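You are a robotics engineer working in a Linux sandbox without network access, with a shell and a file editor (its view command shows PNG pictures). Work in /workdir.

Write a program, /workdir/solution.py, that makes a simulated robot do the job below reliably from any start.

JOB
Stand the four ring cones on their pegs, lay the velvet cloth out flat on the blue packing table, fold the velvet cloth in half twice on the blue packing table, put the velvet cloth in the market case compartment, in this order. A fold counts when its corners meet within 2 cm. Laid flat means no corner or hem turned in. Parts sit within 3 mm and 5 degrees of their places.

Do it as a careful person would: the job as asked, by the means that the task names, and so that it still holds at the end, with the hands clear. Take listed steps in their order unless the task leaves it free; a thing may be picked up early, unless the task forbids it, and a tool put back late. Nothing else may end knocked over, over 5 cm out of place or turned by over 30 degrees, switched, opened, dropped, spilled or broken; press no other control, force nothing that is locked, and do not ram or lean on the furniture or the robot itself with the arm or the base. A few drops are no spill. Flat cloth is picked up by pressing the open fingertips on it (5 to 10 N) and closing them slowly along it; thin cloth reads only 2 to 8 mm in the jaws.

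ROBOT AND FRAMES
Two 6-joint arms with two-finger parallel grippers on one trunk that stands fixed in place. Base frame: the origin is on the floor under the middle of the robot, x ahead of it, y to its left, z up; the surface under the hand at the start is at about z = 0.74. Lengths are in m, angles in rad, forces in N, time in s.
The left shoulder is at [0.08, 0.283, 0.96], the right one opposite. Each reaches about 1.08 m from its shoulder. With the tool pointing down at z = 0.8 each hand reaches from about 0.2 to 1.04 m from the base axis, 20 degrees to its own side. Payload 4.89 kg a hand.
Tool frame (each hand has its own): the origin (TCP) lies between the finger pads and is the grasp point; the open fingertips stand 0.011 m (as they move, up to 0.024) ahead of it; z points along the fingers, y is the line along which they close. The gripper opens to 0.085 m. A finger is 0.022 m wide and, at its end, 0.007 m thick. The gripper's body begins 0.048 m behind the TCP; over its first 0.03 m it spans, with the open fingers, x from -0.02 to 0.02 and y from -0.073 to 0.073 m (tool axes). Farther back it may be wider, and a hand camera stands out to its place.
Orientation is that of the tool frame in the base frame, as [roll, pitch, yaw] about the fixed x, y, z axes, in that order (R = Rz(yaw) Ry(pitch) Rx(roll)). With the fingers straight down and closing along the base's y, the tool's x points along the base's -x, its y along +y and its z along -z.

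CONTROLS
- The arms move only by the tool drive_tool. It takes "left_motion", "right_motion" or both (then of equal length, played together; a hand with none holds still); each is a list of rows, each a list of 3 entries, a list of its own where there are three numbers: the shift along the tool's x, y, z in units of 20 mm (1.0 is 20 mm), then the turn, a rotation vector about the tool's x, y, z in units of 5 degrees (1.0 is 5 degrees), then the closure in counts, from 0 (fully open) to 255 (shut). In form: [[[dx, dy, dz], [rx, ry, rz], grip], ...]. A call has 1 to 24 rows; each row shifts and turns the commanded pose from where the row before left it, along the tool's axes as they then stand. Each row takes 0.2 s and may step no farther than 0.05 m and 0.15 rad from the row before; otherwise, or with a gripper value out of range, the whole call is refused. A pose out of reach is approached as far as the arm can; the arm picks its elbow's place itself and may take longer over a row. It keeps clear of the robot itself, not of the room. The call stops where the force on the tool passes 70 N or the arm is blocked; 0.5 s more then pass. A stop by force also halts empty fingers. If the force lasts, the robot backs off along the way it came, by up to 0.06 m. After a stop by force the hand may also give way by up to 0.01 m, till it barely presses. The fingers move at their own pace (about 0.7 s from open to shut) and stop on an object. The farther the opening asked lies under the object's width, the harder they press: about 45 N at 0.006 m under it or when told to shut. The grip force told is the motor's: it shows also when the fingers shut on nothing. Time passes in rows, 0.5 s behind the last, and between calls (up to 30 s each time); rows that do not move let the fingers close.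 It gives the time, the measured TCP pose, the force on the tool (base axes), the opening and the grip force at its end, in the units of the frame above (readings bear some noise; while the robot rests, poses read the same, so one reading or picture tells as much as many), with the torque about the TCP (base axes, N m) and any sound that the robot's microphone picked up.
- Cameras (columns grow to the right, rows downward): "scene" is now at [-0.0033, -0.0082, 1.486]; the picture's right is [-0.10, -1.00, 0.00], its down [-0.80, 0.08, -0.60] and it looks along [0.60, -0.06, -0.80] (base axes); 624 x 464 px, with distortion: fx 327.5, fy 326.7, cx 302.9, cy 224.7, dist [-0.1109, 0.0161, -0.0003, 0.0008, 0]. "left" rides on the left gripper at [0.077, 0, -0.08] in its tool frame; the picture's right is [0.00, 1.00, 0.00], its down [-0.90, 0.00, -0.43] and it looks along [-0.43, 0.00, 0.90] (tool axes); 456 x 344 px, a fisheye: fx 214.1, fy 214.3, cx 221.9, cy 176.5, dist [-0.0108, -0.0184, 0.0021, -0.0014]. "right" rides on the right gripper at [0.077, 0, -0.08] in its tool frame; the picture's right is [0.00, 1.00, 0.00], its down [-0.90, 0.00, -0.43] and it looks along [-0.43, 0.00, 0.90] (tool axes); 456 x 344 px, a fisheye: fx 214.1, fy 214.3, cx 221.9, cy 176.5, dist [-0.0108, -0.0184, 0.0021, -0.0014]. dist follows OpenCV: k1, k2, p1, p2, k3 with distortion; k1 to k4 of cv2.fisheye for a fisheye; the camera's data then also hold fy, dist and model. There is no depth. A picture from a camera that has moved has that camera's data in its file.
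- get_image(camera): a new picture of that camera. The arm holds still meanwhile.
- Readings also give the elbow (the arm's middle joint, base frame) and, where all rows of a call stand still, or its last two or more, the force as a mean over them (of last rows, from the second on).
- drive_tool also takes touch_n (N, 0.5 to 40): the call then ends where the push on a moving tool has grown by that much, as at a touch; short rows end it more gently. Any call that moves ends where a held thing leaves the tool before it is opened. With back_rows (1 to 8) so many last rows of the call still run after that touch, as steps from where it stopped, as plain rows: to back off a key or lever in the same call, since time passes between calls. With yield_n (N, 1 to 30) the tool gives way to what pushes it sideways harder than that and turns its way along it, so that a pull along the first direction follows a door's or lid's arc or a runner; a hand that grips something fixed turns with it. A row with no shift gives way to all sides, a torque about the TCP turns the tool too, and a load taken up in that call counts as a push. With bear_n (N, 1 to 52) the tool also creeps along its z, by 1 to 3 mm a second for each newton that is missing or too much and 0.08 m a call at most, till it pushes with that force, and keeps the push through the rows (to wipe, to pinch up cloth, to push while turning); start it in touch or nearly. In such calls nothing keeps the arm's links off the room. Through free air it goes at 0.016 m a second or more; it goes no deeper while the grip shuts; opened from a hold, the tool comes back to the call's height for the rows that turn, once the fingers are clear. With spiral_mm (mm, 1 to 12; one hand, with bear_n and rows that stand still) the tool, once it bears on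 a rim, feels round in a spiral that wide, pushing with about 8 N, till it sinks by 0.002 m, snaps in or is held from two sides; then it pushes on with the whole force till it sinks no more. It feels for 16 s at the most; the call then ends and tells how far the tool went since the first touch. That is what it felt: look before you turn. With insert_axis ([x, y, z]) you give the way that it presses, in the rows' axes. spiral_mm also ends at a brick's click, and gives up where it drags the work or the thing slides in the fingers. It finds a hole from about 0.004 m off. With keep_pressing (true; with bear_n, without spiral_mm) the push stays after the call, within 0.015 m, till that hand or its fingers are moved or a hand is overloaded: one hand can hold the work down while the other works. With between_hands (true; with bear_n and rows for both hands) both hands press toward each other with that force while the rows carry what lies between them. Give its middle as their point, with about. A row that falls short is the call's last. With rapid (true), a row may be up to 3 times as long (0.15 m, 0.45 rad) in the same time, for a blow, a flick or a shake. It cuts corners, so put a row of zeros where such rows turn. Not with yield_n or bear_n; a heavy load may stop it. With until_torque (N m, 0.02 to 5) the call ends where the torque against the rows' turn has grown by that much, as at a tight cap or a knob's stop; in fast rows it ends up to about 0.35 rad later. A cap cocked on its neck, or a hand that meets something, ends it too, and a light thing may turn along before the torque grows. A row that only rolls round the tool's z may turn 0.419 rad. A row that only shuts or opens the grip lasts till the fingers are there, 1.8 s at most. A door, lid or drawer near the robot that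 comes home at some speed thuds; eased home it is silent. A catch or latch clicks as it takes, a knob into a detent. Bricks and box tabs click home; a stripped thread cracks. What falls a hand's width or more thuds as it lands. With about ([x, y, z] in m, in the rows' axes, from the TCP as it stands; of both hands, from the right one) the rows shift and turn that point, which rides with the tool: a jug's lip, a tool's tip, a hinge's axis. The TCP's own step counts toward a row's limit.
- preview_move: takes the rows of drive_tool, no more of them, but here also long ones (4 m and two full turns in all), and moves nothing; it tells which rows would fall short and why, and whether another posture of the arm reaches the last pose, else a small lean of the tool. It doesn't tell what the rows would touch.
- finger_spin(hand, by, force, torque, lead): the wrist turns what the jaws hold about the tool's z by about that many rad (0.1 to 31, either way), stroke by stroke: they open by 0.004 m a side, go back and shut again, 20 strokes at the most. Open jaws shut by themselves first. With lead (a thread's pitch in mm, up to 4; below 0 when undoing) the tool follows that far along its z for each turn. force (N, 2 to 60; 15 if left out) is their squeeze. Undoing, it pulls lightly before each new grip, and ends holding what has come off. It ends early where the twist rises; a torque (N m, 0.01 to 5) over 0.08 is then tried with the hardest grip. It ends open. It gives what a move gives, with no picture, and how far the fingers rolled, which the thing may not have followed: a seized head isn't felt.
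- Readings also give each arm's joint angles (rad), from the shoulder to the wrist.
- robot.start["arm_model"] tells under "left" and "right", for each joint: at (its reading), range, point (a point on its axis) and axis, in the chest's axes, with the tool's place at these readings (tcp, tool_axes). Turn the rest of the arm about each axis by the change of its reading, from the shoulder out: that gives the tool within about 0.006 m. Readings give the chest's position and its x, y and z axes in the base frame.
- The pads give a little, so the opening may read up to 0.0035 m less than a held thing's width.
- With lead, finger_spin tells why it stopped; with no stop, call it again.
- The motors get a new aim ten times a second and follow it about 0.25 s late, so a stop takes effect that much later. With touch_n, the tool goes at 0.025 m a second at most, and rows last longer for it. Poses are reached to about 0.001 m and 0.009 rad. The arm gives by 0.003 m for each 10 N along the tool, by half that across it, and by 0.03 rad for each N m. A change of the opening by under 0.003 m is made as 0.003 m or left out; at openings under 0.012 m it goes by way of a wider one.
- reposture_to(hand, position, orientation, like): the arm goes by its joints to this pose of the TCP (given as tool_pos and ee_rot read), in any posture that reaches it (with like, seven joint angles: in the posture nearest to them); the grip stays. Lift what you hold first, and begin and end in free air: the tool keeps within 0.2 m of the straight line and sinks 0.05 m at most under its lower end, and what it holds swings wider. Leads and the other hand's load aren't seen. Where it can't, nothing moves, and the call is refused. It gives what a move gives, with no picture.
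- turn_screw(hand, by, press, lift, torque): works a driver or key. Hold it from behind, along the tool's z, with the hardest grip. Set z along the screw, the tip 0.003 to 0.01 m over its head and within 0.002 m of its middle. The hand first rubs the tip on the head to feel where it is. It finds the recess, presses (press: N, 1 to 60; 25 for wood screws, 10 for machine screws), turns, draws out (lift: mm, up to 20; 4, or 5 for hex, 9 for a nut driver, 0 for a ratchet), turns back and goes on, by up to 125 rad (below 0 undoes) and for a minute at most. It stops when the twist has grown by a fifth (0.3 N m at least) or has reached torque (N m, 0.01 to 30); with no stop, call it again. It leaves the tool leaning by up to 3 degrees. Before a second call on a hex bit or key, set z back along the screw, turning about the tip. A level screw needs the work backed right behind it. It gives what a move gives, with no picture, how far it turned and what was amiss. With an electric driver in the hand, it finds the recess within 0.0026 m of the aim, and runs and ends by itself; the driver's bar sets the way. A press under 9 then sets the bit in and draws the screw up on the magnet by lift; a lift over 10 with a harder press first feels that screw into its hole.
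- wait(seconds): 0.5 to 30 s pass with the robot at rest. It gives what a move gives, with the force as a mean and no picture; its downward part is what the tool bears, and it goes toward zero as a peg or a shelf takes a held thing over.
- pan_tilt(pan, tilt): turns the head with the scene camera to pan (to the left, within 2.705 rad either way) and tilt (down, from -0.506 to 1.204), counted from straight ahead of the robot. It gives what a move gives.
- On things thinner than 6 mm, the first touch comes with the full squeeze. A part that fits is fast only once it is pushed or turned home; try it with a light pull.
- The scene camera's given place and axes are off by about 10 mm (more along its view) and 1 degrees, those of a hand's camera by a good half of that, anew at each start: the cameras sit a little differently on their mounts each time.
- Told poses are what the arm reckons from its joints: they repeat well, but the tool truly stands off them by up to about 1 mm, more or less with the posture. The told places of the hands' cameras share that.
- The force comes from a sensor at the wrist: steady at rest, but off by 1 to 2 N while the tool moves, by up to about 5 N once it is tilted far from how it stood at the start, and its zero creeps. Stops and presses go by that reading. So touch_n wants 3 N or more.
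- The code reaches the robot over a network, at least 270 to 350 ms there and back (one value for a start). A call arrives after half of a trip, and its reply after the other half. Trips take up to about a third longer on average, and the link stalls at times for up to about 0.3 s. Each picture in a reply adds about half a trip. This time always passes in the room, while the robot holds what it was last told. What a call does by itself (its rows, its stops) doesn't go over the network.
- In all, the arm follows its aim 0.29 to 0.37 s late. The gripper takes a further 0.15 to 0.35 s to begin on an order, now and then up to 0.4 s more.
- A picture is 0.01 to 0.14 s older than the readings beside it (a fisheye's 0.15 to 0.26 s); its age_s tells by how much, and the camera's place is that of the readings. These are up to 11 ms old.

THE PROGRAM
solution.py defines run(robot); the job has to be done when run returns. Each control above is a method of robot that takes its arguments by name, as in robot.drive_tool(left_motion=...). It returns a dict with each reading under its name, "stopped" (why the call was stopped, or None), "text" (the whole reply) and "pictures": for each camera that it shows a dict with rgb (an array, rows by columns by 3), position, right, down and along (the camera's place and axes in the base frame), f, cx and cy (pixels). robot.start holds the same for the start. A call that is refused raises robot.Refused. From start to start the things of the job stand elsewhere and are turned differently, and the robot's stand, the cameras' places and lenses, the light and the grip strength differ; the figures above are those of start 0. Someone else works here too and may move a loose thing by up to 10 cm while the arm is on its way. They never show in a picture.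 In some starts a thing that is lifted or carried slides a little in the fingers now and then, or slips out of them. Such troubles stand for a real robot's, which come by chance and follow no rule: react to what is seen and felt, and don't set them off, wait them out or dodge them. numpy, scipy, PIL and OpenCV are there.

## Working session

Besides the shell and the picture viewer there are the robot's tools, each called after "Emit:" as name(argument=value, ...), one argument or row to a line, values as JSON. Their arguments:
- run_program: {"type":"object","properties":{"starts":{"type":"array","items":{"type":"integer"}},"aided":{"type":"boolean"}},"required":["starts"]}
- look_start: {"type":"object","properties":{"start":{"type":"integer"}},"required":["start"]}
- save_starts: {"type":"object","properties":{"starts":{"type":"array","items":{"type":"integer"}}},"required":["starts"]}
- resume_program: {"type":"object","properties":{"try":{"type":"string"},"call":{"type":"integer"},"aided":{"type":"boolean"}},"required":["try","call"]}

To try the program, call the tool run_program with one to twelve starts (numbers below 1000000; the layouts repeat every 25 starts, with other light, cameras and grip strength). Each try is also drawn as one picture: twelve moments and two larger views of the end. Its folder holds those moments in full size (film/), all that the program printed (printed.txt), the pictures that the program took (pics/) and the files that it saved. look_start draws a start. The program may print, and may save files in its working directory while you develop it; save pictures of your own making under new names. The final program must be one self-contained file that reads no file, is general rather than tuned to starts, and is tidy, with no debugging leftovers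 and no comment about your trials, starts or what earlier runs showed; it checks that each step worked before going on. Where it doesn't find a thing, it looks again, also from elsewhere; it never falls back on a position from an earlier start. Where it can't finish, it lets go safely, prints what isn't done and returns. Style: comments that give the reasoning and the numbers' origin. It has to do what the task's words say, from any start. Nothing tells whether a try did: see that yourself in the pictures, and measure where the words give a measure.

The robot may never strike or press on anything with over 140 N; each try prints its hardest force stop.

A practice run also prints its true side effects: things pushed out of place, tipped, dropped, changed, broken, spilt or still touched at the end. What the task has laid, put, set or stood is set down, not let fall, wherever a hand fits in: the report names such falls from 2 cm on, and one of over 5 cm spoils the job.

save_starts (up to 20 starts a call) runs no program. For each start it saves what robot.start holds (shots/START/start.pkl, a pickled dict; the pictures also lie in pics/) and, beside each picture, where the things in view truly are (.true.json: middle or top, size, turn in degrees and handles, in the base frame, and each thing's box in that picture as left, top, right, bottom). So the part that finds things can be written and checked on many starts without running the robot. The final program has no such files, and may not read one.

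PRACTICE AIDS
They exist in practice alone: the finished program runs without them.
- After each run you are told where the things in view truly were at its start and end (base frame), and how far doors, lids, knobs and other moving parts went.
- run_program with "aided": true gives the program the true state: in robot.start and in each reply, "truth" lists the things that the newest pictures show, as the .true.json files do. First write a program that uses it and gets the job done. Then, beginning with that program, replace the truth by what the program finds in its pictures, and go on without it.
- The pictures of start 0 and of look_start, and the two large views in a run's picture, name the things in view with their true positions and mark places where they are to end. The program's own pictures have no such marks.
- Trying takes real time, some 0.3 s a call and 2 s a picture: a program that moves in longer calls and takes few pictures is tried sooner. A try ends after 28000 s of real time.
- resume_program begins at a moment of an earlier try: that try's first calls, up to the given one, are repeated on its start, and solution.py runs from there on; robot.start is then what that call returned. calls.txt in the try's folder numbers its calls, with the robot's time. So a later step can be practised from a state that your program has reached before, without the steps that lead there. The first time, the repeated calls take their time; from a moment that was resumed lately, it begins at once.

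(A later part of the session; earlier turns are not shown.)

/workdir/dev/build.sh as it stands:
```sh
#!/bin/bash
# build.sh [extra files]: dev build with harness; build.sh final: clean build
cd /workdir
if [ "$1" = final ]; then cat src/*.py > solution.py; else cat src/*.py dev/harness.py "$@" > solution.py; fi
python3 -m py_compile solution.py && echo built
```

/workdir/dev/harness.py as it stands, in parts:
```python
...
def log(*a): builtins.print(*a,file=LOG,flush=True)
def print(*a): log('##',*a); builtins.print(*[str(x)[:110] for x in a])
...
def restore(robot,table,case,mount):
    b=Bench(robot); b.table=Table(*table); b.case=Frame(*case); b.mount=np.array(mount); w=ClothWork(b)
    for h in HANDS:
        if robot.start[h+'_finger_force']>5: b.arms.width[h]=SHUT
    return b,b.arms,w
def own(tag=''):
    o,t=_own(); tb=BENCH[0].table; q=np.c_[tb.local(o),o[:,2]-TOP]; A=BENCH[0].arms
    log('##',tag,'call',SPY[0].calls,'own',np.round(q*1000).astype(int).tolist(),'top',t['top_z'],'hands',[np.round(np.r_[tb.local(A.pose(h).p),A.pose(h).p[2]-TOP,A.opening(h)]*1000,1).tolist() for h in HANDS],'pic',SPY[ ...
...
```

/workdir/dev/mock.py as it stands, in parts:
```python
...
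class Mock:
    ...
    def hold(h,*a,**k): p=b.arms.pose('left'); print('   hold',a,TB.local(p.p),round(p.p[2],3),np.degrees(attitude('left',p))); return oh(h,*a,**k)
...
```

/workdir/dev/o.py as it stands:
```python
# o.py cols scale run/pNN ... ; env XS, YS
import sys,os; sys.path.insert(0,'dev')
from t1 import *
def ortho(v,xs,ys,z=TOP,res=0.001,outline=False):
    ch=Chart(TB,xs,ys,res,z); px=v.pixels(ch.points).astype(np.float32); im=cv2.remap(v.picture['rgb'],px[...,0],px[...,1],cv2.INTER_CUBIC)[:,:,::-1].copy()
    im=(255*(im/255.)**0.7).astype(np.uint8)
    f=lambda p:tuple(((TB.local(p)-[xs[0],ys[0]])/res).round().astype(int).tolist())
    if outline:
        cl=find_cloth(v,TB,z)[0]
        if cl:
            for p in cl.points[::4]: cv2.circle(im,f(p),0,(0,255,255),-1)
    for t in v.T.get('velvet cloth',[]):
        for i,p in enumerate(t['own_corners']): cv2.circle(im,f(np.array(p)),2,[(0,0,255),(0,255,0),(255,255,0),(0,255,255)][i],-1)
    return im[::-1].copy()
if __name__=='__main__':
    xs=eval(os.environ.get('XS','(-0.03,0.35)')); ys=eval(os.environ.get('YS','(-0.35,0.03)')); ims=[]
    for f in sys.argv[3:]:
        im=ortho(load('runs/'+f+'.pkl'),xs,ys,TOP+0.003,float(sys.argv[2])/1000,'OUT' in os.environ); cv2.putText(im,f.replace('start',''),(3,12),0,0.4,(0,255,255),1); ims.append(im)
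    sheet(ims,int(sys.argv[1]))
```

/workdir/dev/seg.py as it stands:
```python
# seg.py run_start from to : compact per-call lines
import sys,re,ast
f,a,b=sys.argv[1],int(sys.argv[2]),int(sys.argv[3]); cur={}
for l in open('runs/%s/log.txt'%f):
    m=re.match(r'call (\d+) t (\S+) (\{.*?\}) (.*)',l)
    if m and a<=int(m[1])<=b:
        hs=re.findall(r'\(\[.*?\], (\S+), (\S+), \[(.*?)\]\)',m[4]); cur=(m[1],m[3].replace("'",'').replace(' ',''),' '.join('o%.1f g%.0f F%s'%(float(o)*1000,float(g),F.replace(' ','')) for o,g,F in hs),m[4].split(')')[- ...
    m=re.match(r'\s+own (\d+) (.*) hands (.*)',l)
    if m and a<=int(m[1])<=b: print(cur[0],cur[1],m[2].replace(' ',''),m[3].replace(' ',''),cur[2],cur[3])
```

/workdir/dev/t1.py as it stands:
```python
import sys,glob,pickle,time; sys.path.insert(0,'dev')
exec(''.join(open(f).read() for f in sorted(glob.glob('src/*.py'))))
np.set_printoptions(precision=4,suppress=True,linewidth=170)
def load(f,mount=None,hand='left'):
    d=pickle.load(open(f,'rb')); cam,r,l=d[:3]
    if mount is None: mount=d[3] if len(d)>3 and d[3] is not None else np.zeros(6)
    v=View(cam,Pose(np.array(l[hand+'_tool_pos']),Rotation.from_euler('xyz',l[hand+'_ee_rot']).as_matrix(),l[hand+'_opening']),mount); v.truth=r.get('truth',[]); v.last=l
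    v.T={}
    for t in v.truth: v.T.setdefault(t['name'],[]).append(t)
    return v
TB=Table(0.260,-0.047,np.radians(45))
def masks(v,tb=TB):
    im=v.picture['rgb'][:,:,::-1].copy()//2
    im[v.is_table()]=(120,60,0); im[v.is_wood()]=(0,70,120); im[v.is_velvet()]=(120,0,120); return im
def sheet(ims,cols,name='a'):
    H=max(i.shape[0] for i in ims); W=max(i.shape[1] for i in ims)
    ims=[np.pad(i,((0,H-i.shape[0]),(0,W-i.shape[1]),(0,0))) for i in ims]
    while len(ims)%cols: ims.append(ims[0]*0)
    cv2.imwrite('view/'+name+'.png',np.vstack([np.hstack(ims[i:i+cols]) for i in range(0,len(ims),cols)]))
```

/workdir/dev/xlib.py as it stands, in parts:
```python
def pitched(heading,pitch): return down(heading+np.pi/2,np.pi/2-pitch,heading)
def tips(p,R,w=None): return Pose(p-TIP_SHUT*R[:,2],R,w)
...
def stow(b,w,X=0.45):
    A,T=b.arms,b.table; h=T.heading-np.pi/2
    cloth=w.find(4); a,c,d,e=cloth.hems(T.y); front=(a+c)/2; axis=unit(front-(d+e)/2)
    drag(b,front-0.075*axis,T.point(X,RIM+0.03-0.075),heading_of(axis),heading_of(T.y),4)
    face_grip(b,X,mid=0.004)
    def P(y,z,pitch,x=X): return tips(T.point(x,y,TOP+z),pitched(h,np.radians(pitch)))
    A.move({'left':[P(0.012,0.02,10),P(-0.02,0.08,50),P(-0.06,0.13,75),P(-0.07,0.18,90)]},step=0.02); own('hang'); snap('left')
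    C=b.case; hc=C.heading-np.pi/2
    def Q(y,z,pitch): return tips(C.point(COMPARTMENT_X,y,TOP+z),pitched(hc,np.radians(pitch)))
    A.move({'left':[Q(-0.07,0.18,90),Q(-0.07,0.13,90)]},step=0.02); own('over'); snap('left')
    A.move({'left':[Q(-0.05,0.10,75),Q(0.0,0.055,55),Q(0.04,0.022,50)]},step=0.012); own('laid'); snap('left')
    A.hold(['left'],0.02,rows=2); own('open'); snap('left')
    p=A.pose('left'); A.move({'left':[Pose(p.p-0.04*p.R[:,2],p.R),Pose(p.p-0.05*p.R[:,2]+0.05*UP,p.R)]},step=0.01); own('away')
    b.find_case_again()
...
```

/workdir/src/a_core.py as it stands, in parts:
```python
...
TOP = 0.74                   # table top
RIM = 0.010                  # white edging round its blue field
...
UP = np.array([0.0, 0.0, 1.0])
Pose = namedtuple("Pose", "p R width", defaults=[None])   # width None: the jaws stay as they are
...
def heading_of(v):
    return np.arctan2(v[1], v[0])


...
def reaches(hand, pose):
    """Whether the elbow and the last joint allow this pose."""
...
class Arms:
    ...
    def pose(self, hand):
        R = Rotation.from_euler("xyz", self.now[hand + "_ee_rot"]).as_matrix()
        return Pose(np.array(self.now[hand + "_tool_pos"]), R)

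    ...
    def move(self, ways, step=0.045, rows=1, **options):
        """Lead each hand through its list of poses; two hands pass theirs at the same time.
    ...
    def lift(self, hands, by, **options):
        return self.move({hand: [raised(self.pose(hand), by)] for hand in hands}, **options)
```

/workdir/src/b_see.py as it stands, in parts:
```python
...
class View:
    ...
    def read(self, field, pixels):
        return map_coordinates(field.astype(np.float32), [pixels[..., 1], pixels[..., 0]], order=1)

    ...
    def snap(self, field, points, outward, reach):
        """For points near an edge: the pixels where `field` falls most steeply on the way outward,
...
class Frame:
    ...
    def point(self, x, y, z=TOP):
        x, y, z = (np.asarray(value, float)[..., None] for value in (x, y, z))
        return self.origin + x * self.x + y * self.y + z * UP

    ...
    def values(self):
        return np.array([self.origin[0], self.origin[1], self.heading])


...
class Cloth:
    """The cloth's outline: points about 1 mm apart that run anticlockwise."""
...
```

```bash
cd /workdir; grep -h '^## ' runs/027_start5/log.txt | grep -v 'case' | cut -c1-190; grep 'out of reach' runs/027_start5/log.txt | cut -c1-300
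```

```text
## find call 2 own [[63, -327, 1], [48, -315, 1], [48, -18, 2], [48, -29, 1]] open 0.52 top 0.763 quad [[194, -20], [45, -18], [52, -319], [197, -311]] sides [149, 302, 145, 291] miss 0.007 
## pressed call 11 own [[63, -327, 1], [48, -315, 1], [48, -18, 2], [48, -29, 1]] top 0.763 hands [[122.5, -167.3, 12.9, 85.3], [-144.3, -170.2, 309.2, 84.9]] pic 2
## leg call 12 own [[79, -268, 1], [65, -256, 1], [67, 35, -9], [67, 25, -7]] top 0.763 hands [[141.2, -108.8, 12.6, 85.6], [-144.2, -170.1, 309.2, 84.9]] pic 2
## leg call 14 own [[435, -265, 1], [422, -253, 1], [427, 37, -10], [428, 25, -9]] top 0.762 hands [[501.9, -108.1, 13.0, 85.3], [-144.3, -170.2, 309.2, 84.9]] pic 2
## dragged call 15 own [[435, -265, 1], [422, -253, 1], [428, 36, -10], [428, 25, -9]] top 0.762 hands [[502.1, -108.6, 61.7, 85.3], [-144.2, -170.2, 309.2, 84.9]] pic 2
## find call 17 own [[435, -265, 1], [422, -253, 1], [428, 36, -10], [428, 25, -9]] open 0.52 top 0.762 quad [[574, 9], [426, 9], [426, -258], [573, -257]] sides [148, 267, 147, 266] miss 0.
## in call 21 own [[435, -265, 1], [422, -253, 1], [428, 36, -10], [428, 25, -9]] top 0.762 hands [[501.4, 36.0, -3.9, 44.0], [-144.2, -170.2, 309.2, 84.9]] pic 4
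## gripped call 24 own [[435, -265, 1], [422, -253, 1], [429, 40, -1], [428, 27, -6]] top 0.762 hands [[501.1, 36.3, 3.5, 2.5], [-144.2, -170.2, 309.2, 84.9]] pic 5
## arc45 call 26 own [[436, -263, 1], [421, -251, 1], [453, 27, 73], [468, 17, 56]] top 0.852 hands [[499.8, -5.2, 107.8, 2.5], [-144.2, -170.2, 309.2, 84.9]] pic 6
## arc90 call 28 own [[436, -263, 1], [421, -251, 1], [428, -94, 150], [437, -79, 141]] top 0.891 hands [[499.9, -108.8, 151.0, 2.5], [-144.3, -170.2, 309.2, 84.9]] pic 7
## CRASH Traceback (most recent call last):
## real 150 t 455.4
call 30 t 455.4 {} ([0.7575, 0.1627, 0.8513], 0.0025, 44.9, [-1.6, -2.2, -1.2]) left hand out of reach, approached as far as the arm can: row 9 (row 9: joint 3 at its end (1 is at the shoulder); short by 0.007 m and 0.052 rad)
    raise Mishap("a pose was out of reach")
<run_path>.Mishap: a pose was out of reach
```

```bash
cd /workdir; tail -14 runs/027_start5/calls.txt | cut -c1-120; XS="(0.38,0.62)" YS="(-0.3,0.06)" python3 dev/o.py 2 1 027_start5/p02 027_start5/p03 >/dev/null; cp view/a.png view/b.png; python3 dev/show.py view/c.png 1 2 runs/027_start5/pics/*left.png 2>&1 | tail -1; ls runs/027_start5/pics runs/027_start5/film; cat dev/show.py
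```

```text
163 431.3 s get_image
164 435.6 s drive_tool
165 438.4 s drive_tool
166 438.7 s get_image
167 441.6 s drive_tool
168 442.0 s get_image
169 443.9 s drive_tool
170 445.5 s drive_tool
171 445.9 s get_image
172 448.7 s drive_tool
173 449.1 s get_image
174 452.1 s drive_tool
175 452.4 s get_image
176 455.4 s drive_tool
runs/027_start5/film:
00_387s.png
01_387s.png
02_412s.png
03_412s.png
04_412s.png
05_412s.png
06_436s.png
07_436s.png
08_436s.png
09_436s.png
10_456s.png
11_456s.png

runs/027_start5/pics:
183_left.json
183_left.png
185_left.json
185_left.png
191_left.json
191_left.png
201_left.json
201_left.png
205_left.json
205_left.png
207_left.json
207_left.png
210_left.json
210_left.png
212_left.json
212_left.png
214_left.json
214_left.png
import sys,pickle,cv2,numpy as np
# show.py out scale cols files...
out,sc,cols=sys.argv[1],float(sys.argv[2]),int(sys.argv[3]); ims=[]
for f in sys.argv[4:]:
    crop=None
    if '@' in f: f,c=f.split('@'); crop=[int(x) for x in c.split(',')]
    im=pickle.load(open(f,'rb'))[0]['rgb'][:,:,::-1] if f.endswith('pkl') else cv2.imread(f)
    if crop: im=im[crop[1]:crop[3],crop[0]:crop[2]]
    im=cv2.resize(im,None,fx=sc,fy=sc,interpolation=cv2.INTER_CUBIC if sc>=1 else cv2.INTER_AREA).copy()
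    cv2.putText(im,f.split('/')[-1][:-4],(3,14),0,0.5,(0,255,255),1); ims.append(im)
H=max(i.shape[0] for i in ims); W=max(i.shape[1] for i in ims)
ims=[np.pad(i,((0,H-i.shape[0]),(0,W-i.shape[1]),(0,0))) for i in ims]
while len(ims)%cols: ims.append(ims[0]*0)
cv2.imwrite('view/'+out+'.png',np.vstack([np.hstack(ims[i:i+cols]) for i in range(0,len(ims),cols)]))
```

```bash
cd /workdir; python3 dev/show.py c 1 3 runs/027_start5/p0[3-7].pkl runs/027_start5/film/11_456s.png@100,50,556,394
```

```text
(no output)
```

View /workdir/view/c.png

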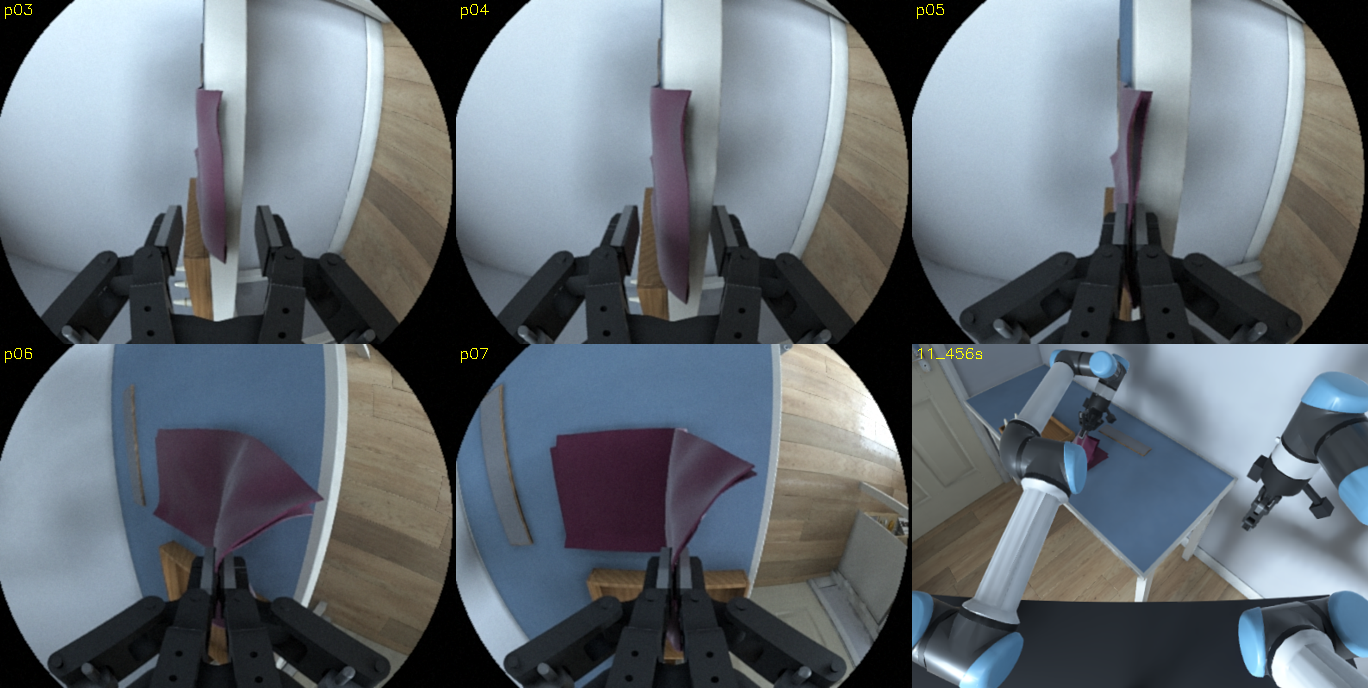

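```bash
cd /workdir; cat > dev/x4.py <<'EOF'
def dev_run(robot):
    b,A,w=restore(robot,[0.2605,-0.0473,0.7891],[0.874,0.4,0.785],[0.0015,0.0022,-0.0024,0.0078,0.0042,-0.0086]); T=b.table
    X=0.5; L=0.296; yf=RIM+0.03-L/2
    h=T.heading-np.pi/2; r=RIM+0.003-yf
    def arc(th,up=0.006):
        p=T.point(X,yf+r*np.cos(th),TOP+up+r*np.sin(th))
        for pitch in np.arange(min(th,np.radians(135)),0,-0.02):
            g=tips(p,pitched(h,pitch))
            if reaches('left',g): return g
    for a0,a1 in ((95,135),(140,160),(165,178)):
        way=[arc(np.radians(t)) for t in np.linspace(a0,a1,(a1-a0)//5+1)]
        log('## pitch',np.degrees(np.arcsin(-way[-1].R[2,2])))
        A.move({'left':way},step=0.02); own('arc%d'%a1); snap('left')
    A.hold(['left'],0.022,rows=2); own('open'); snap('left')
    p=A.pose('left'); A.move({'left':[Pose(p.p-0.04*T.y+0.004*UP,p.R),Pose(p.p-0.045*T.y+0.06*UP,p.R)]},step=0.01); own('away')
    w.seen=Cloth(T.point([0.42,0.58,0.58,0.42,0.42],[-0.25,-0.25,-0.1,-0.1,-0.25])); stow(b,w,X)
EOF
dev/build.sh dev/xlib.py dev/x4.py
```

```text
built
```

Emit:
resume_program(
  try="runs/027_start5",
  call=175,
  aided=true,
)

```text
start 5: the program ran to its end; ended at 464 s after 9 calls; force stops 0; side effects: velvet cloth is still touched; picture: runs/028_start5/film.png
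truly, at the start (base frame, m): market case middle [0.671, 0.18, 0.756], turned -135.0 degrees; ring cone middle [0.9, 0.088, 0.786], turned 141.0 degrees; ring cone middle [0.859, 0.038, 0.786], turned 141.0 degrees; ring cone middle [0.819, -0.012, 0.786], turned 141.0 degrees; ring cone middle [0.778, -0.061, 0.786], turned 141.0 degrees; velvet cloth middle [0.949, 0.301, 0.755], its own corners [[0.97, 0.364, 0.741], [0.883, 0.323, 0.741], [0.879, 0.163, 0.741], [1.029, 0.34, 0.741]], 35% lying open; blue packing table top [0.902, 0.23, 0.74], turned 135.0 degrees; market case compartment top [0.643, 0.152, 0.746], turned -135.0 degrees; grey cone board middle [0.839, 0.013, 0.743], turned -129.0 degrees
truly, at the end (base frame, m): market case middle [0.874, 0.4, 0.756], turned -135.0 degrees; ring cone middle [0.888, 0.525, 0.786], turned 178.0 degrees; ring cone middle [0.925, 0.488, 0.786], turned 175.0 degrees; ring cone middle [0.962, 0.451, 0.786], turned 176.0 degrees; ring cone middle [0.998, 0.414, 0.786], turned 137.0 degrees; velvet cloth middle [0.753, 0.165, 0.746], its own corners [[0.761, 0.07, 0.741], [0.743, 0.068, 0.741], [0.773, 0.063, 0.747], [0.762, 0.079, 0.749]], 27% lying open; blue packing table top [0.902, 0.23, 0.74], turned 135.0 degrees; grey cone board middle [0.839, 0.013, 0.743], turned -129.0 degrees
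CRASH Mishap('a pose was out of reach')
```

```bash
cd /workdir; grep -h '^## ' runs/028_start5/log.txt | grep -v 'case' | sed 's/, \[-144.*\]\]//' | cut -c1-210; grep 'out of reach' runs/028_start5/log.txt | cut -c1-300; python3 dev/show.py c 0.75 4 runs/028_start5/p*.pkl
```

```text
## pitch 51.87549354156989
## arc135 call 1 own [[436, -263, 1], [421, -251, 1], [454, -246, 76], [449, -226, 84]] top 0.85 hands [[499.9, -207.8, 109.8, 2.5] pic 0
## pitch 56.459155902616494
## arc160 call 3 own [[436, -263, 1], [421, -251, 1], [437, -263, 46], [444, -248, 39]] top 0.806 hands [[500.1, -235.3, 67.2, 2.5] pic 1
## pitch 57.60507149287811
## arc178 call 5 own [[439, -263, 1], [424, -251, 1], [443, -274, 13], [447, -251, 22]] top 0.777 hands [[499.5, -241.6, 31.8, 2.5] pic 2
## open call 7 own [[437, -263, 1], [422, -251, 1], [439, -276, 9], [444, -257, 9]] top 0.773 hands [[500.2, -242.3, 31.4, 21.7] pic 3
## CRASH Traceback (most recent call last):
## real 62 t 464.3
call 9 t 464.3 {} ([0.7944, 0.1261, 0.772], 0.0217, 0.0, [-1.6, -1.5, -0.8]) left hand out of reach, approached as far as the arm can: row 3 (row 3: joint 3 at its end (1 is at the shoulder); short by 0.009 m and 0.0 rad)
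    raise Mishap("a pose was out of reach")
<run_path>.Mishap: a pose was out of reach
```

View /workdir/view/c.png

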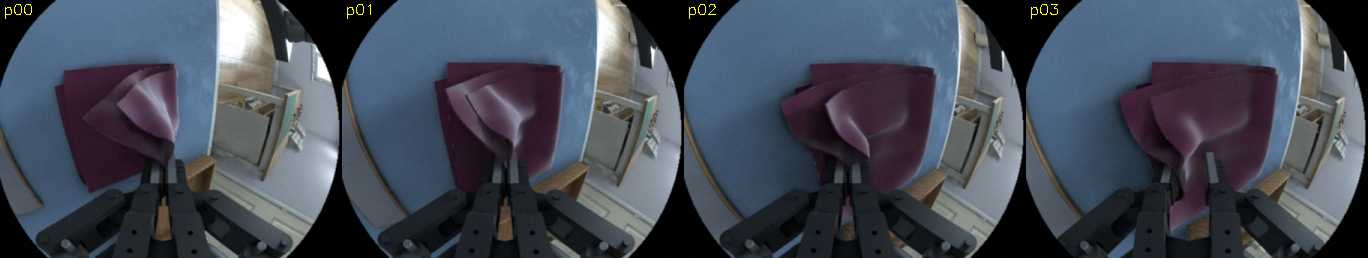

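```bash
cd /workdir
for s in 0 12 22 17; do grep '^## \(find\|fold\|lay_flat\) ' runs/021_start$s/log.txt | grep -A1 -B1 -m2 '^## \(lay_flat\|fold\)' | grep '^## find' | sed 's/.*pic/pic/' | tr '\n' ' '; echo; done; grep -h '^## \(lifted\|find\)' runs/022_start5/log.txt | cut -c1-220; python3 - <<'EOF'
import json,glob
f=glob.glob('shots/0/**/*.true.json',recursive=True)[0]
for t in json.load(open(f)) if isinstance(json.load(open(f)),list) else json.load(open(f)).values():
    if 'velvet' in str(t): print(t)
EOF
```

```text
pic 29 pic 30 pic 32 
pic 30 pic 31 pic 33 
pic 30 pic 31 pic 33 
pic 30 pic 31 pic 33 
## find call 3 own [[306, -319, 1], [13, -319, 1], [8, -23, 2], [288, -33, 20]] open 1.0 top 0.76 quad [[295, -22], [8, -21], [20, -317], [306, -315]] sides [287, 297, 286, 293] miss 0.015 area 0.0847 pic 0
## lifted call 12 own [[310, -316, 2], [14, -318, 1], [8, -23, 1], [301, -25, 2]] top 0.75 hands [[282.0, -43.8, 62.2, 44.3], [-143.6, -170.4, 309.8, 85.3]] pic 4
## find call 15 own [[310, -316, 2], [14, -318, 1], [8, -23, 1], [301, -25, 2]] open 0.99 top 0.75 quad [[300, -19], [8, -22], [20, -316], [309, -311]] sides [292, 294, 289, 292] miss 0.008 area 0.0853 pic 5
## find call 31 own [[63, -327, 1], [48, -315, 1], [48, -18, 2], [48, -29, 1]] open 0.52 top 0.763 quad [[193, -21], [45, -18], [52, -319], [196, -311]] sides [148, 302, 143, 290] miss 0.009 area 0.0430 pic 7
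[{'name': 'market case', 'centre': [0.651, 0.161, 0.756], 'size': [0.28, 0.22, 0.032], 'yaw': -134.0, 'tilt': 0, 'foot_top_z': [0.74, 0.772], 'box': [158, 156, 280, 253]}, {'name': 'ring cone', 'centre': [0.792, 0.075, 0.786], 'size': [0.03, 0.03, 0.08], 'yaw': 134.0, 'tilt': 0, 'foot_top_z': [0.746, 0.826], 'box': [243, 147, 253, 171]}, {'name': 'ring cone', 'centre': [0.746, 0.03, 0.786], 'size': [0.03, 0.03, 0.08], 'yaw': 134.0, 'tilt': 0, 'foot_top_z': [0.746, 0.826], 'box': [257, 156, 268, 180]}, {'name': 'ring cone', 'centre': [0.7, -0.015, 0.786], 'size': [0.03, 0.03, 0.08], 'yaw': 134.0, 'tilt': 0, 'foot_top_z': [0.746, 0.826], 'box': [273, 166, 283, 190]}, {'name': 'ring cone', 'centre': [0.655, -0.059, 0.786], 'size': [0.03, 0.03, 0.08], 'yaw': 134.0, 'tilt': 0, 'foot_top_z': [0.746, 0.826], 'box': [289, 176, 299, 200]}, {'name': 'velvet cloth', 'centre': [0.949, 0.301, 0.755], 'corners': [[0.879, 0.163, 0.741], [1.026, 0.227, 0.748], [0.991, 0.393, 0.753], [0.899, 0.379, 0.745]], 'top_z': 0.788, 'own_corners': [[0.97, 0.364, 0.741], [0.883, 0.323, 0.741], [0.879, 0.163, 0.741], [1.029, 0.34, 0.741]], 'lies_open': 0.35, 'box': [155, 124, 223, 156]}, {'name': 'blue packing table', 'top': [0.902, 0.23, 0.74], 'size': [0.52, 1.3], 'yaw': 135.0}, {'name': 'market case compartment', 'top': [0.624, 0.133, 0.746], 'size': [0.19, 0.208], 'yaw': -134.0}, {'name': 'grey cone board', 'centre': [0.723, 0.008, 0.743], 'size': [0.25, 0.056, 0.006], 'yaw': -136.0, 'tilt': 0, 'foot_top_z': [0.74, 0.746], 'box': [236, 162, 307, 208]}]
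```

```bash
cd /workdir; XS="(-0.02,0.34)" YS="(-0.34,0.02)" python3 dev/o.py 4 1.1 021_start0/p30 021_start12/p31 021_start22/p31 022_start5/p05 021_start0/p32 021_start12/p33 021_start22/p33 021_start17/p33
```

```text
(no output)
```

View /workdir/view/a.png

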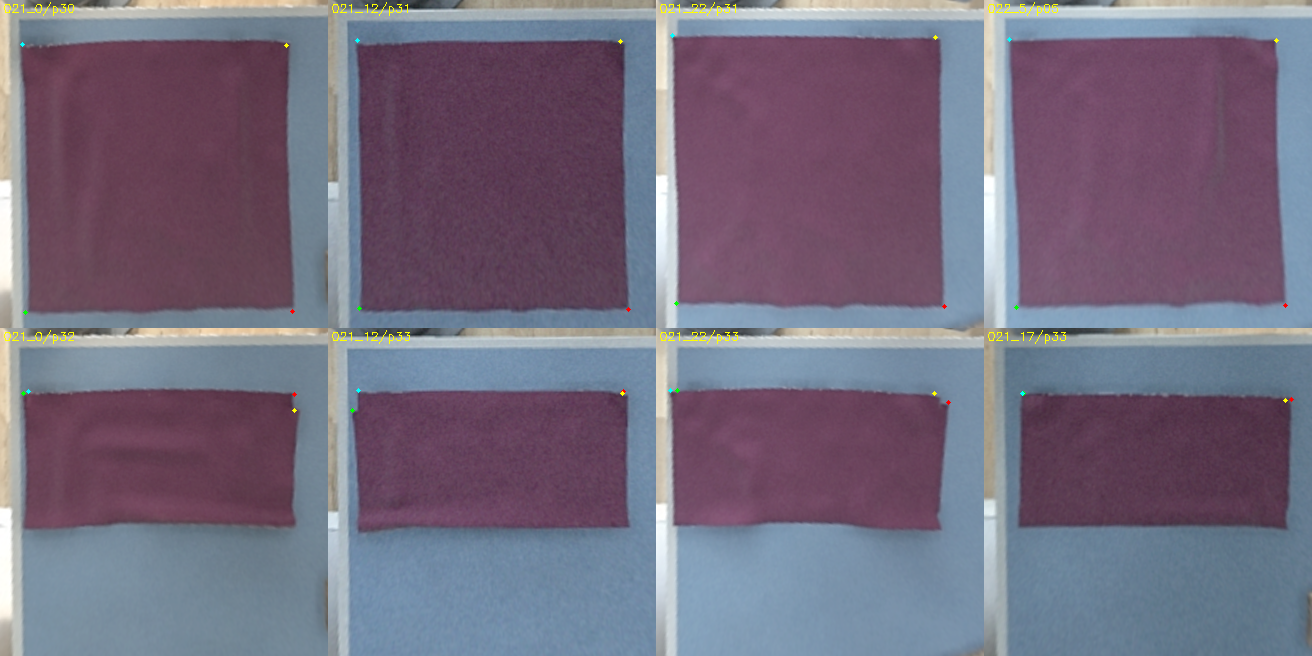

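```bash
cd /workdir; python3 dev/seg.py 021_start12 132 146 | cut -c1-210; echo; python3 dev/seg.py 021_start0 136 150 | cut -c1-210; echo;  python3 dev/seg.py 021_start22 133 147 | cut -c1-210
```

```text
132 {} [[310,-318,1],[14,-316,1],[13,-22,2],[302,-24,16]] [[251,-115,214],[-17,-170,240]] o60.4 g0 F0.0,-0.1,0.6 o59.2 g0 F-0.2,0.0,0.6 
133 {} [[310,-318,1],[14,-316,1],[13,-22,2],[302,-24,16]] [[288,-170,88],[35,-170,89]] o50.4 g0 F0.8,0.4,-0.1 o51.2 g0 F0.3,-0.3,0.7 
135 {} [[310,-318,1],[14,-316,1],[13,-22,2],[302,-24,16]] [[288,-168,31],[34,-171,30]] o50.4 g0 F0.5,0.5,0.0 o51.2 g0 F0.3,-0.3,0.7 
136 {bear_n:7} [[310,-318,1],[11,-311,1],[13,-24,2],[302,-24,16]] [[288,-169,22],[35,-171,22]] o50.8 g2 F-0.9,0.1,7.1 o50.4 g2 F-0.3,0.1,5.1 
137 {bear_n:7} [[308,-302,1],[10,-291,1],[11,-43,3],[304,-43,16]] [[289,-169,26],[35,-171,26]] o10.0 g2 F-0.2,2.0,6.7 o12.0 g5 F0.0,0.1,5.1 
138 {} [[308,-302,1],[10,-291,1],[11,-43,3],[304,-43,16]] [[289,-169,26],[35,-171,26]] o5.2 g3 F-0.2,0.3,6.3 o9.6 g25 F-0.4,0.1,4.5 
139 {} [[302,-188,20],[10,-172,40],[12,-170,19],[302,-160,20]] [[289,-170,178],[34,-171,180]] o2.4 g28 F0.7,-0.3,-0.4 o8.8 g24 F0.2,-0.1,-0.3 
140 {} [[304,8,-59],[8,25,-40],[12,23,-59],[304,30,-57]] [[289,-54,33],[35,-54,35]] o2.4 g28 F0.3,0.4,0.4 o8.8 g23 F-0.2,0.4,0.4 
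141 {} [[305,-48,1],[7,-67,2],[14,-45,1],[305,-50,18]] [[290,-180,31],[35,-180,32]] o2.4 g28 F0.7,0.2,0.7 o8.8 g23 F-0.5,-0.1,0.2 
142 {} [[305,-48,1],[7,-67,2],[14,-45,1],[304,-50,18]] [[290,-180,30],[35,-180,32]] o40.4 g0 F0.5,0.2,0.1 o40.0 g0 F-0.2,-0.2,0.0 
143 {} [[305,-48,1],[7,-67,2],[14,-45,1],[304,-50,18]] [[291,-210,110],[35,-210,112]] o40.4 g0 F0.1,-0.4,-0.5 o40.0 g0 F-0.4,0.3,-0.3 
144 {} [[305,-48,1],[7,-67,2],[14,-45,1],[304,-50,18]] [[290,-210,110],[-143,-168,310]] o85.2 g0 F0.3,-0.5,-0.1 
145 {} [[305,-48,1],[7,-67,2],[14,-45,1],[304,-50,18]] [[207,-66,221],[-143,-168,310]] o70.0 g0 F0.4,-0.3,0.3 
146 {} [[305,-48,1],[7,-67,2],[14,-45,1],[304,-50,18]] [[162,13,227],[-143,-168,310]] o84.4 g0 F0.5,-0.5,1.1 

136 {} [[301,-322,1],[8,-320,1],[7,-25,4],[297,-29,17]] [[249,-119,214],[-16,-169,237]] o60.8 g0 F-2.1,-0.3,-0.6 o59.1 g0 F0.9,-0.9,0.3 
137 {} [[301,-322,1],[8,-320,1],[7,-25,4],[297,-29,17]] [[283,-169,87],[30,-171,88]] o50.8 g0 F-0.3,0.3,0.1 o50.0 g0 F-0.1,0.1,0.3 
139 {} [[301,-322,1],[8,-320,1],[7,-25,4],[297,-29,17]] [[282,-170,31],[30,-172,30]] o50.8 g0 F-0.4,0.1,0.5 o50.0 g0 F-0.1,-0.3,-0.5 
140 {bear_n:7} [[303,-320,1],[8,-320,1],[7,-25,4],[299,-34,16]] [[282,-170,22],[30,-172,22]] o50.5 g2 F-1.2,0.3,8.2 o50.0 g1 F-0.6,-1.9,7.7 
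141 {bear_n:7} [[307,-301,1],[8,-304,1],[9,-41,5],[301,-54,16]] [[282,-170,26],[30,-172,26]] o12.4 g9 F-0.6,0.4,4.5 o8.9 g0 F-2.5,-2.3,8.6 
142 {} [[307,-300,1],[9,-305,1],[10,-40,3],[301,-56,16]] [[282,-170,25],[29,-172,26]] o9.2 g40 F-0.4,-0.3,5.2 o2.4 g45 F-0.9,-1.7,4.9 
143 {} [[303,-181,19],[9,-173,22],[12,-163,20],[302,-157,38]] [[282,-169,178],[29,-172,179]] o9.2 g40 F-0.8,-0.5,-0.6 o2.4 g45 F0.4,-0.8,-0.1 
144 {} [[301,2,-60],[7,20,-57],[11,20,-58],[302,40,-39]] [[283,-55,33],[29,-53,34]] o9.2 g40 F-1.2,-0.2,-0.7 o2.4 g45 F-0.6,-0.6,0.3 
145 {} [[304,-47,1],[7,-49,2],[12,-46,5],[305,-65,17]] [[283,-181,32],[30,-179,33]] o9.2 g40 F-1.3,0.5,-0.2 o2.4 g45 F-0.1,0.3,-0.5 
146 {} [[306,-53,1],[9,-49,2],[14,-46,5],[306,-70,17]] [[283,-181,32],[30,-179,33]] o40.0 g0 F-1.3,0.3,-0.1 o40.5 g0 F0.0,-0.3,-0.7 
147 {} [[306,-53,1],[9,-49,2],[14,-46,5],[306,-70,17]] [[283,-211,111],[29,-209,112]] o40.0 g0 F-0.4,-0.1,-0.8 o40.0 g0 F-0.2,-1.0,-0.2 
148 {} [[306,-53,1],[9,-49,2],[14,-46,5],[306,-70,17]] [[282,-211,111],[-142,-167,310]] o85.3 g0 F0.2,-0.9,-0.2 
149 {} [[306,-53,1],[9,-49,2],[14,-46,5],[306,-70,17]] [[203,-61,220],[-142,-167,310]] o69.9 g0 F-0.6,0.2,-0.7 
150 {} [[306,-53,1],[9,-49,2],[14,-46,5],[306,-70,17]] [[163,14,225],[-142,-167,310]] o84.0 g0 F0.0,0.7,-2.0 

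133 {} [[296,-316,1],[1,-313,1],[-4,-18,4],[285,-20,13]] [[241,-118,213],[-25,-168,238]] o60.9 g0 F0.8,0.2,0.7 o59.5 g0 F-1.0,-1.0,-0.1 
134 {} [[296,-316,1],[1,-313,1],[-4,-18,4],[285,-20,13]] [[275,-168,87],[20,-166,88]] o52.0 g0 F-0.1,0.3,0.5 o49.6 g0 F0.0,0.6,0.3 
136 {} [[296,-316,1],[1,-313,1],[-4,-18,4],[285,-20,13]] [[276,-168,31],[20,-165,31]] o52.0 g0 F0.0,0.4,-0.2 o49.6 g0 F-0.2,0.0,0.6 
137 {bear_n:7} [[296,-316,1],[1,-313,1],[-4,-18,4],[286,-21,13]] [[275,-168,23],[19,-165,22]] o49.6 g2 F-0.2,0.4,7.8 o50.0 g1 F-0.8,-0.9,5.0 
138 {bear_n:7} [[300,-294,1],[2,-298,1],[-3,-33,4],[289,-41,13]] [[276,-168,26],[20,-164,26]] o9.5 g1 F-1.7,1.5,9.6 o8.8 g0 F-0.1,-0.7,3.1 
139 {} [[302,-291,1],[4,-298,1],[-2,-33,5],[291,-44,13]] [[275,-168,26],[19,-165,25]] o2.4 g35 F1.3,0.3,6.5 o2.4 g35 F0.3,-0.3,-1.3 
140 {} [[289,-185,22],[-2,-169,22],[-6,-163,22],[283,-160,21]] [[275,-167,178],[20,-165,179]] o2.4 g35 F-0.4,0.0,-0.2 o2.4 g35 F-0.3,-0.2,-0.2 
141 {} [[299,7,-45],[1,15,-59],[-6,18,-59],[285,28,-53]] [[274,-54,33],[21,-54,35]] o2.4 g35 F-0.1,0.8,-0.2 o2.4 g35 F-0.4,-1.0,0.5 
142 {} [[300,-62,1],[2,-49,1],[-5,-48,6],[284,-52,16]] [[275,-181,32],[20,-180,33]] o2.4 g35 F0.0,0.5,0.6 o2.4 g34 F-0.9,-0.5,-0.1 
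143 {} [[300,-62,1],[2,-49,1],[-5,-48,6],[284,-52,15]] [[275,-180,31],[20,-180,33]] o40.5 g0 F0.2,0.3,-0.1 o40.5 g0 F-0.4,0.1,-0.4 
144 {} [[300,-62,1],[2,-49,1],[-5,-48,6],[284,-52,15]] [[275,-211,111],[20,-210,113]] o40.5 g0 F0.7,0.5,-0.6 o40.5 g0 F-0.3,0.0,0.5 
145 {} [[300,-62,1],[2,-49,1],[-5,-48,6],[284,-52,15]] [[275,-211,111],[-144,-172,310]] o85.3 g0 F-1.3,0.0,-0.2 
146 {} [[300,-62,1],[2,-49,1],[-5,-48,6],[284,-52,15]] [[194,-58,220],[-144,-172,309]] o69.4 g0 F1.0,0.1,0.7 
147 {} [[300,-62,1],[2,-49,1],[-5,-48,6],[284,-52,15]] [[154,17,225],[-144,-172,309]] o84.3 g0 F2.0,0.4,1.2 
```

```bash
cd /workdir
cat > dev/x4.py <<'EOF'
def dev_run(robot):
    b,A,w=restore(robot,[0.2605,-0.0473,0.7891],[0.874,0.4,0.785],[0.0015,0.0022,-0.0024,0.0078,0.0042,-0.0086]); T=b.table
    X=0.5; h=T.heading-np.pi/2
    A.move({'left':[tips(T.point(X,-0.245,TOP+0.017),pitched(h,np.radians(110)),0.024),tips(T.point(X,-0.275,TOP+0.013),pitched(h,np.radians(90)),0.024)]},step=0.008); own('wiped'); snap('left')
    A.hold(['left'],rows=5,bear_n=4); own('pressed')
    A.lift(['left'],0.05,step=0.02); own('away'); snap('left')
    w.seen=Cloth(T.point([0.42,0.58,0.58,0.42,0.42],[-0.25,-0.25,-0.1,-0.1,-0.25])); stow(b,w,X)
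EOF
python3 - <<'EOF'
s=open('dev/xlib.py').read()
s=s.replace("heading_of(axis),heading_of(T.y),4)","heading_of(axis)-np.pi/2,T.heading,4)")
open('dev/xlib.py','w').write(s)
EOF
dev/build.sh dev/xlib.py dev/x4.py; tail -4 runs/028_start5/calls.txt
```

```text
built
181 460.1 s get_image
182 462.3 s drive_tool
183 462.6 s get_image
184 464.3 s drive_tool
```

Emit:
resume_program(
  try="runs/028_start5",
  call=183,
  aided=true,
)

```text
start 5: the program ran to its end; ended at 524 s after 31 calls; force stops 0; side effects: none; picture: runs/029_start5/film.png
truly, at the start (base frame, m): market case middle [0.671, 0.18, 0.756], turned -135.0 degrees; ring cone middle [0.9, 0.088, 0.786], turned 141.0 degrees; ring cone middle [0.859, 0.038, 0.786], turned 141.0 degrees; ring cone middle [0.819, -0.012, 0.786], turned 141.0 degrees; ring cone middle [0.778, -0.061, 0.786], turned 141.0 degrees; velvet cloth middle [0.949, 0.301, 0.755], its own corners [[0.97, 0.364, 0.741], [0.883, 0.323, 0.741], [0.879, 0.163, 0.741], [1.029, 0.34, 0.741]], 35% lying open; blue packing table top [0.902, 0.23, 0.74], turned 135.0 degrees; market case compartment top [0.643, 0.152, 0.746], turned -135.0 degrees; grey cone board middle [0.839, 0.013, 0.743], turned -129.0 degrees
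truly, at the end (base frame, m): market case middle [0.874, 0.4, 0.756], turned -135.0 degrees; ring cone middle [0.888, 0.525, 0.786], turned 178.0 degrees; ring cone middle [0.925, 0.488, 0.786], turned 175.0 degrees; ring cone middle [0.962, 0.451, 0.786], turned 176.0 degrees; ring cone middle [0.998, 0.414, 0.786], turned 137.0 degrees; velvet cloth middle [0.849, 0.368, 0.752], its own corners [[0.846, 0.276, 0.747], [0.854, 0.269, 0.747], [0.864, 0.263, 0.748], [0.849, 0.271, 0.756]], 27% lying open; blue packing table top [0.902, 0.23, 0.74], turned 135.0 degrees; market case compartment top [0.847, 0.372, 0.746], turned -135.0 degrees
```

```bash
cd /workdir; grep -h '^## ' runs/029_start5/log.txt | grep -v 'case' | sed 's/, \[-144.*\]\]//' | cut -c1-210; grep 'out of reach' runs/029_start5/log.txt | cut -c1-300; python3 dev/show.py c 0.75 4 runs/029_start5/p*.pkl
```

```text
## wiped call 1 own [[437, -269, 1], [422, -256, 1], [437, -281, 6], [437, -263, 9]] top 0.763 hands [[500.2, -274.7, 36.2, 24.5] pic 0
## pressed call 3 own [[437, -268, 1], [422, -256, 1], [435, -280, 6], [435, -262, 11]] top 0.762 hands [[499.8, -274.7, 28.5, 24.5] pic 1
## away call 4 own [[437, -268, 1], [422, -256, 1], [435, -280, 6], [435, -262, 11]] top 0.762 hands [[499.9, -274.5, 77.3, 24.5] pic 1
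## find call 7 own [[437, -268, 1], [422, -256, 1], [435, -280, 6], [435, -262, 11]] open 0.27 top 0.762 quad [[571, -116], [424, -120], [430, -271], [576, -263]] sides [147, 151, 146, 148] miss 0.009 area 0.02
## pressed call 10 own [[437, -268, 1], [422, -256, 1], [435, -280, 6], [435, -262, 12]] top 0.763 hands [[500.5, -193.2, 15.0, 85.6] pic 3
## dragged call 12 own [[434, -109, 1], [420, -96, 1], [431, -121, 6], [432, -102, 12]] top 0.762 hands [[500.3, -33.7, 63.7, 85.3] pic 3
## in call 16 own [[434, -109, 1], [420, -96, 1], [431, -121, 6], [432, -102, 12]] top 0.762 hands [[500.2, 36.0, -3.9, 44.0] pic 4
## gripped call 19 own [[434, -109, 1], [420, -96, 1], [431, -120, 6], [430, -99, 13]] top 0.764 hands [[500.3, 36.1, 5.7, 3.1] pic 5
## hang call 21 own [[442, -44, 57], [435, -57, 51], [434, -79, 43], [434, -82, 64]] top 0.947 hands [[500.2, -69.7, 204.1, 3.1] pic 6
## over call 23 own [[658, -160, 7], [644, -179, 8], [643, -196, 7], [643, -212, 15]] top 0.898 hands [[710.5, -189.9, 154.6, 3.1] pic 7
## laid call 25 own [[642, -174, 7], [642, -189, 8], [643, -199, 8], [640, -191, 28]] top 0.783 hands [[710.6, -64.6, 40.4, 3.1] pic 8
## open call 27 own [[642, -188, 7], [643, -198, 7], [645, -210, 9], [640, -193, 16]] top 0.776 hands [[710.8, -64.6, 40.5, 20.5] pic 9
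## away call 29 own [[642, -188, 7], [643, -198, 7], [645, -210, 8], [640, -193, 16]] top 0.765 hands [[711.0, -32.4, 128.6, 20.5] pic 10
## real 238 t 523.1
```

View /workdir/view/c.png

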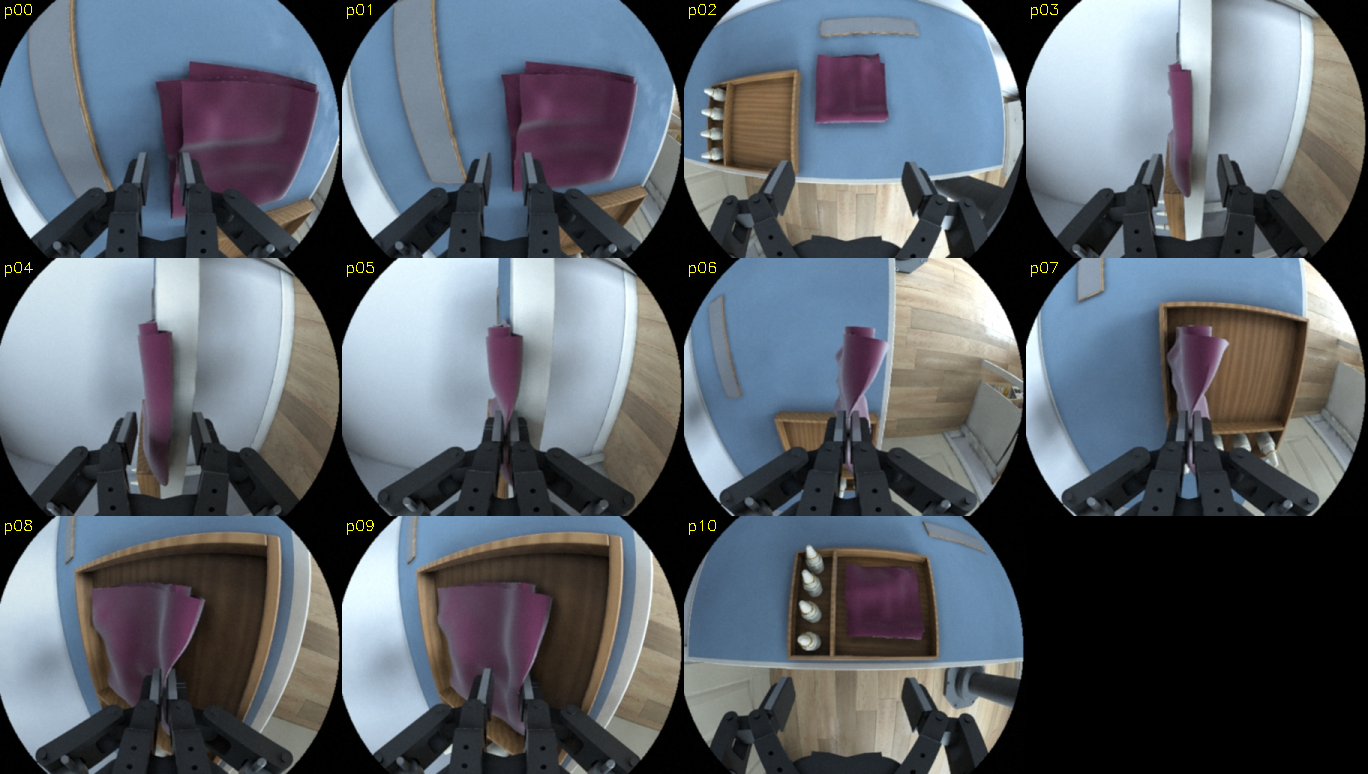

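```bash
cd /workdir
for d in runs/018* runs/019* runs/021*; do echo "$(basename $d): $(grep 'left the tool' $d/log.txt | grep '^call' | awk '{printf "%s@%s ",$2,$4}') | $(grep 'CONES DONE' $d/log.txt | cut -c4-)"; done; python3 dev/seg.py 021_start3 108 128 | cut -c1-230
```

```text
018_start0:  | 
018_start17:  | 
018_start21:  | 
018_start5:  | 
019_start18: 190@526.8  | CONES DONE call 91 t 274.6
019_start21:  | CONES DONE call 72 t 196.2
019_start5:  | CONES DONE call 69 t 180.5
021_start0:  | CONES DONE call 74 t 179.3
021_start12:  | CONES DONE call 69 t 146.2
021_start13: 73@180.5 85@202.2 204@561.6  | 
021_start17:  | CONES DONE call 75 t 200.7
021_start18: 22@48.2  | 
021_start19:  | CONES DONE call 100 t 225.8
021_start2: 22@46.0  | CONES DONE call 87 t 206.2
021_start22:  | CONES DONE call 68 t 142.6
021_start23: 23@57.8  | CONES DONE call 121 t 283.2
021_start24:  | CONES DONE call 70 t 155.3
021_start3: 93@210.8  | CONES DONE call 71 t 152.8
021_start5: 49@107.3  | CONES DONE call 83 t 178.2
109 {} [[291,-114,1],[429,-44,43],[353,-69,1],[347,-136,4]] [[374,15,224],[-142,-168,310]] o85.3 g0 F-0.8,-1.3,-0.3 
111 {} [[291,-114,1],[429,-44,43],[353,-69,1],[347,-136,4]] [[375,15,224],[-142,-168,310]] o85.3 g0 F-0.4,-1.6,-0.5 o85.3 g0 F0.2,-0.5,-0.5 
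112 {} [[291,-114,1],[429,-44,43],[353,-69,1],[347,-136,4]] [[375,15,224],[-142,-168,310]] o85.3 g0 F-0.2,-1.7,-0.6 o85.3 g0 F0.3,-0.4,-0.6 
113 {} [[291,-114,1],[429,-44,43],[353,-69,1],[347,-136,4]] [[375,15,224],[-142,-168,310]] o85.3 g0 F0.4,-0.2,-0.8 
114 {} [[291,-114,1],[429,-44,43],[353,-69,1],[347,-136,4]] [[368,22,225],[-142,-168,310]] o85.3 g0 F-0.4,-1.1,-0.7 
116 {} [[291,-114,1],[429,-44,43],[353,-69,1],[347,-136,4]] [[399,-185,224],[-142,-168,310]] o85.3 g0 F-0.7,-1.6,-0.3 
118 {} [[291,-114,1],[429,-44,43],[353,-69,1],[347,-136,4]] [[568,23,223],[-142,-168,310]] o85.3 g0 F-0.9,-1.9,-0.7 
120 {} [[291,-114,1],[429,-44,43],[353,-69,1],[347,-136,4]] [[421,-35,84],[309,-98,83]] o45.6 g0 F0.1,-1.9,-0.4 o45.6 g0 F-0.1,-0.2,-0.2 
122 {} [[280,-101,5],[436,-49,23],[349,-69,1],[347,-135,3]] [[423,-34,30],[309,-97,28]] o46.0 g1 F-0.2,-1.6,3.0 o45.6 g0 F-0.3,-0.5,0.6 
123 {bear_n:7} [[278,-89,5],[436,-49,21],[350,-69,1],[346,-134,3]] [[423,-34,28],[310,-97,25]] o46.0 g1 F-0.1,-1.9,6.3 o46.0 g1 F0.1,-0.2,7.5 
124 {bear_n:7} [[289,-88,1],[432,-38,31],[349,-69,1],[347,-136,3]] [[422,-35,31],[311,-96,27]] o10.1 g9 F0.3,-1.8,7.9 o9.7 g2 F1.6,2.6,7.4 
125 {} [[300,-80,1],[433,-35,31],[349,-68,1],[347,-137,3]] [[422,-35,31],[310,-96,27]] o5.7 g40 F1.1,-4.1,8.3 o2.1 g40 F1.4,1.8,7.6 
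126 {} [[184,-203,352],[306,-165,377],[299,-84,258],[226,-197,116]] [[306,-159,376],[194,-219,378]] o3.2 g40 F-0.3,-1.1,-0.7 o2.1 g40 F-0.1,-0.4,-0.2 
127 {} [[96,-260,363],[223,-283,392],[260,-215,270],[144,-280,123]] [[225,-280,391],[98,-280,390]] o3.2 g40 F-0.1,-1.5,-1.3 o2.1 g39 F-0.2,-0.1,-0.3 
128 {touch_n:6} [[55,-260,363],[265,-285,392],[305,-214,273],[131,-289,125]] [[267,-282,391],[58,-280,390]] o3.2 g40 F-2.8,-3.9,-0.7 o2.1 g40 F2.4,2.6,-0.5 : the force on the tool changed by as much as was asked; the commanded
```

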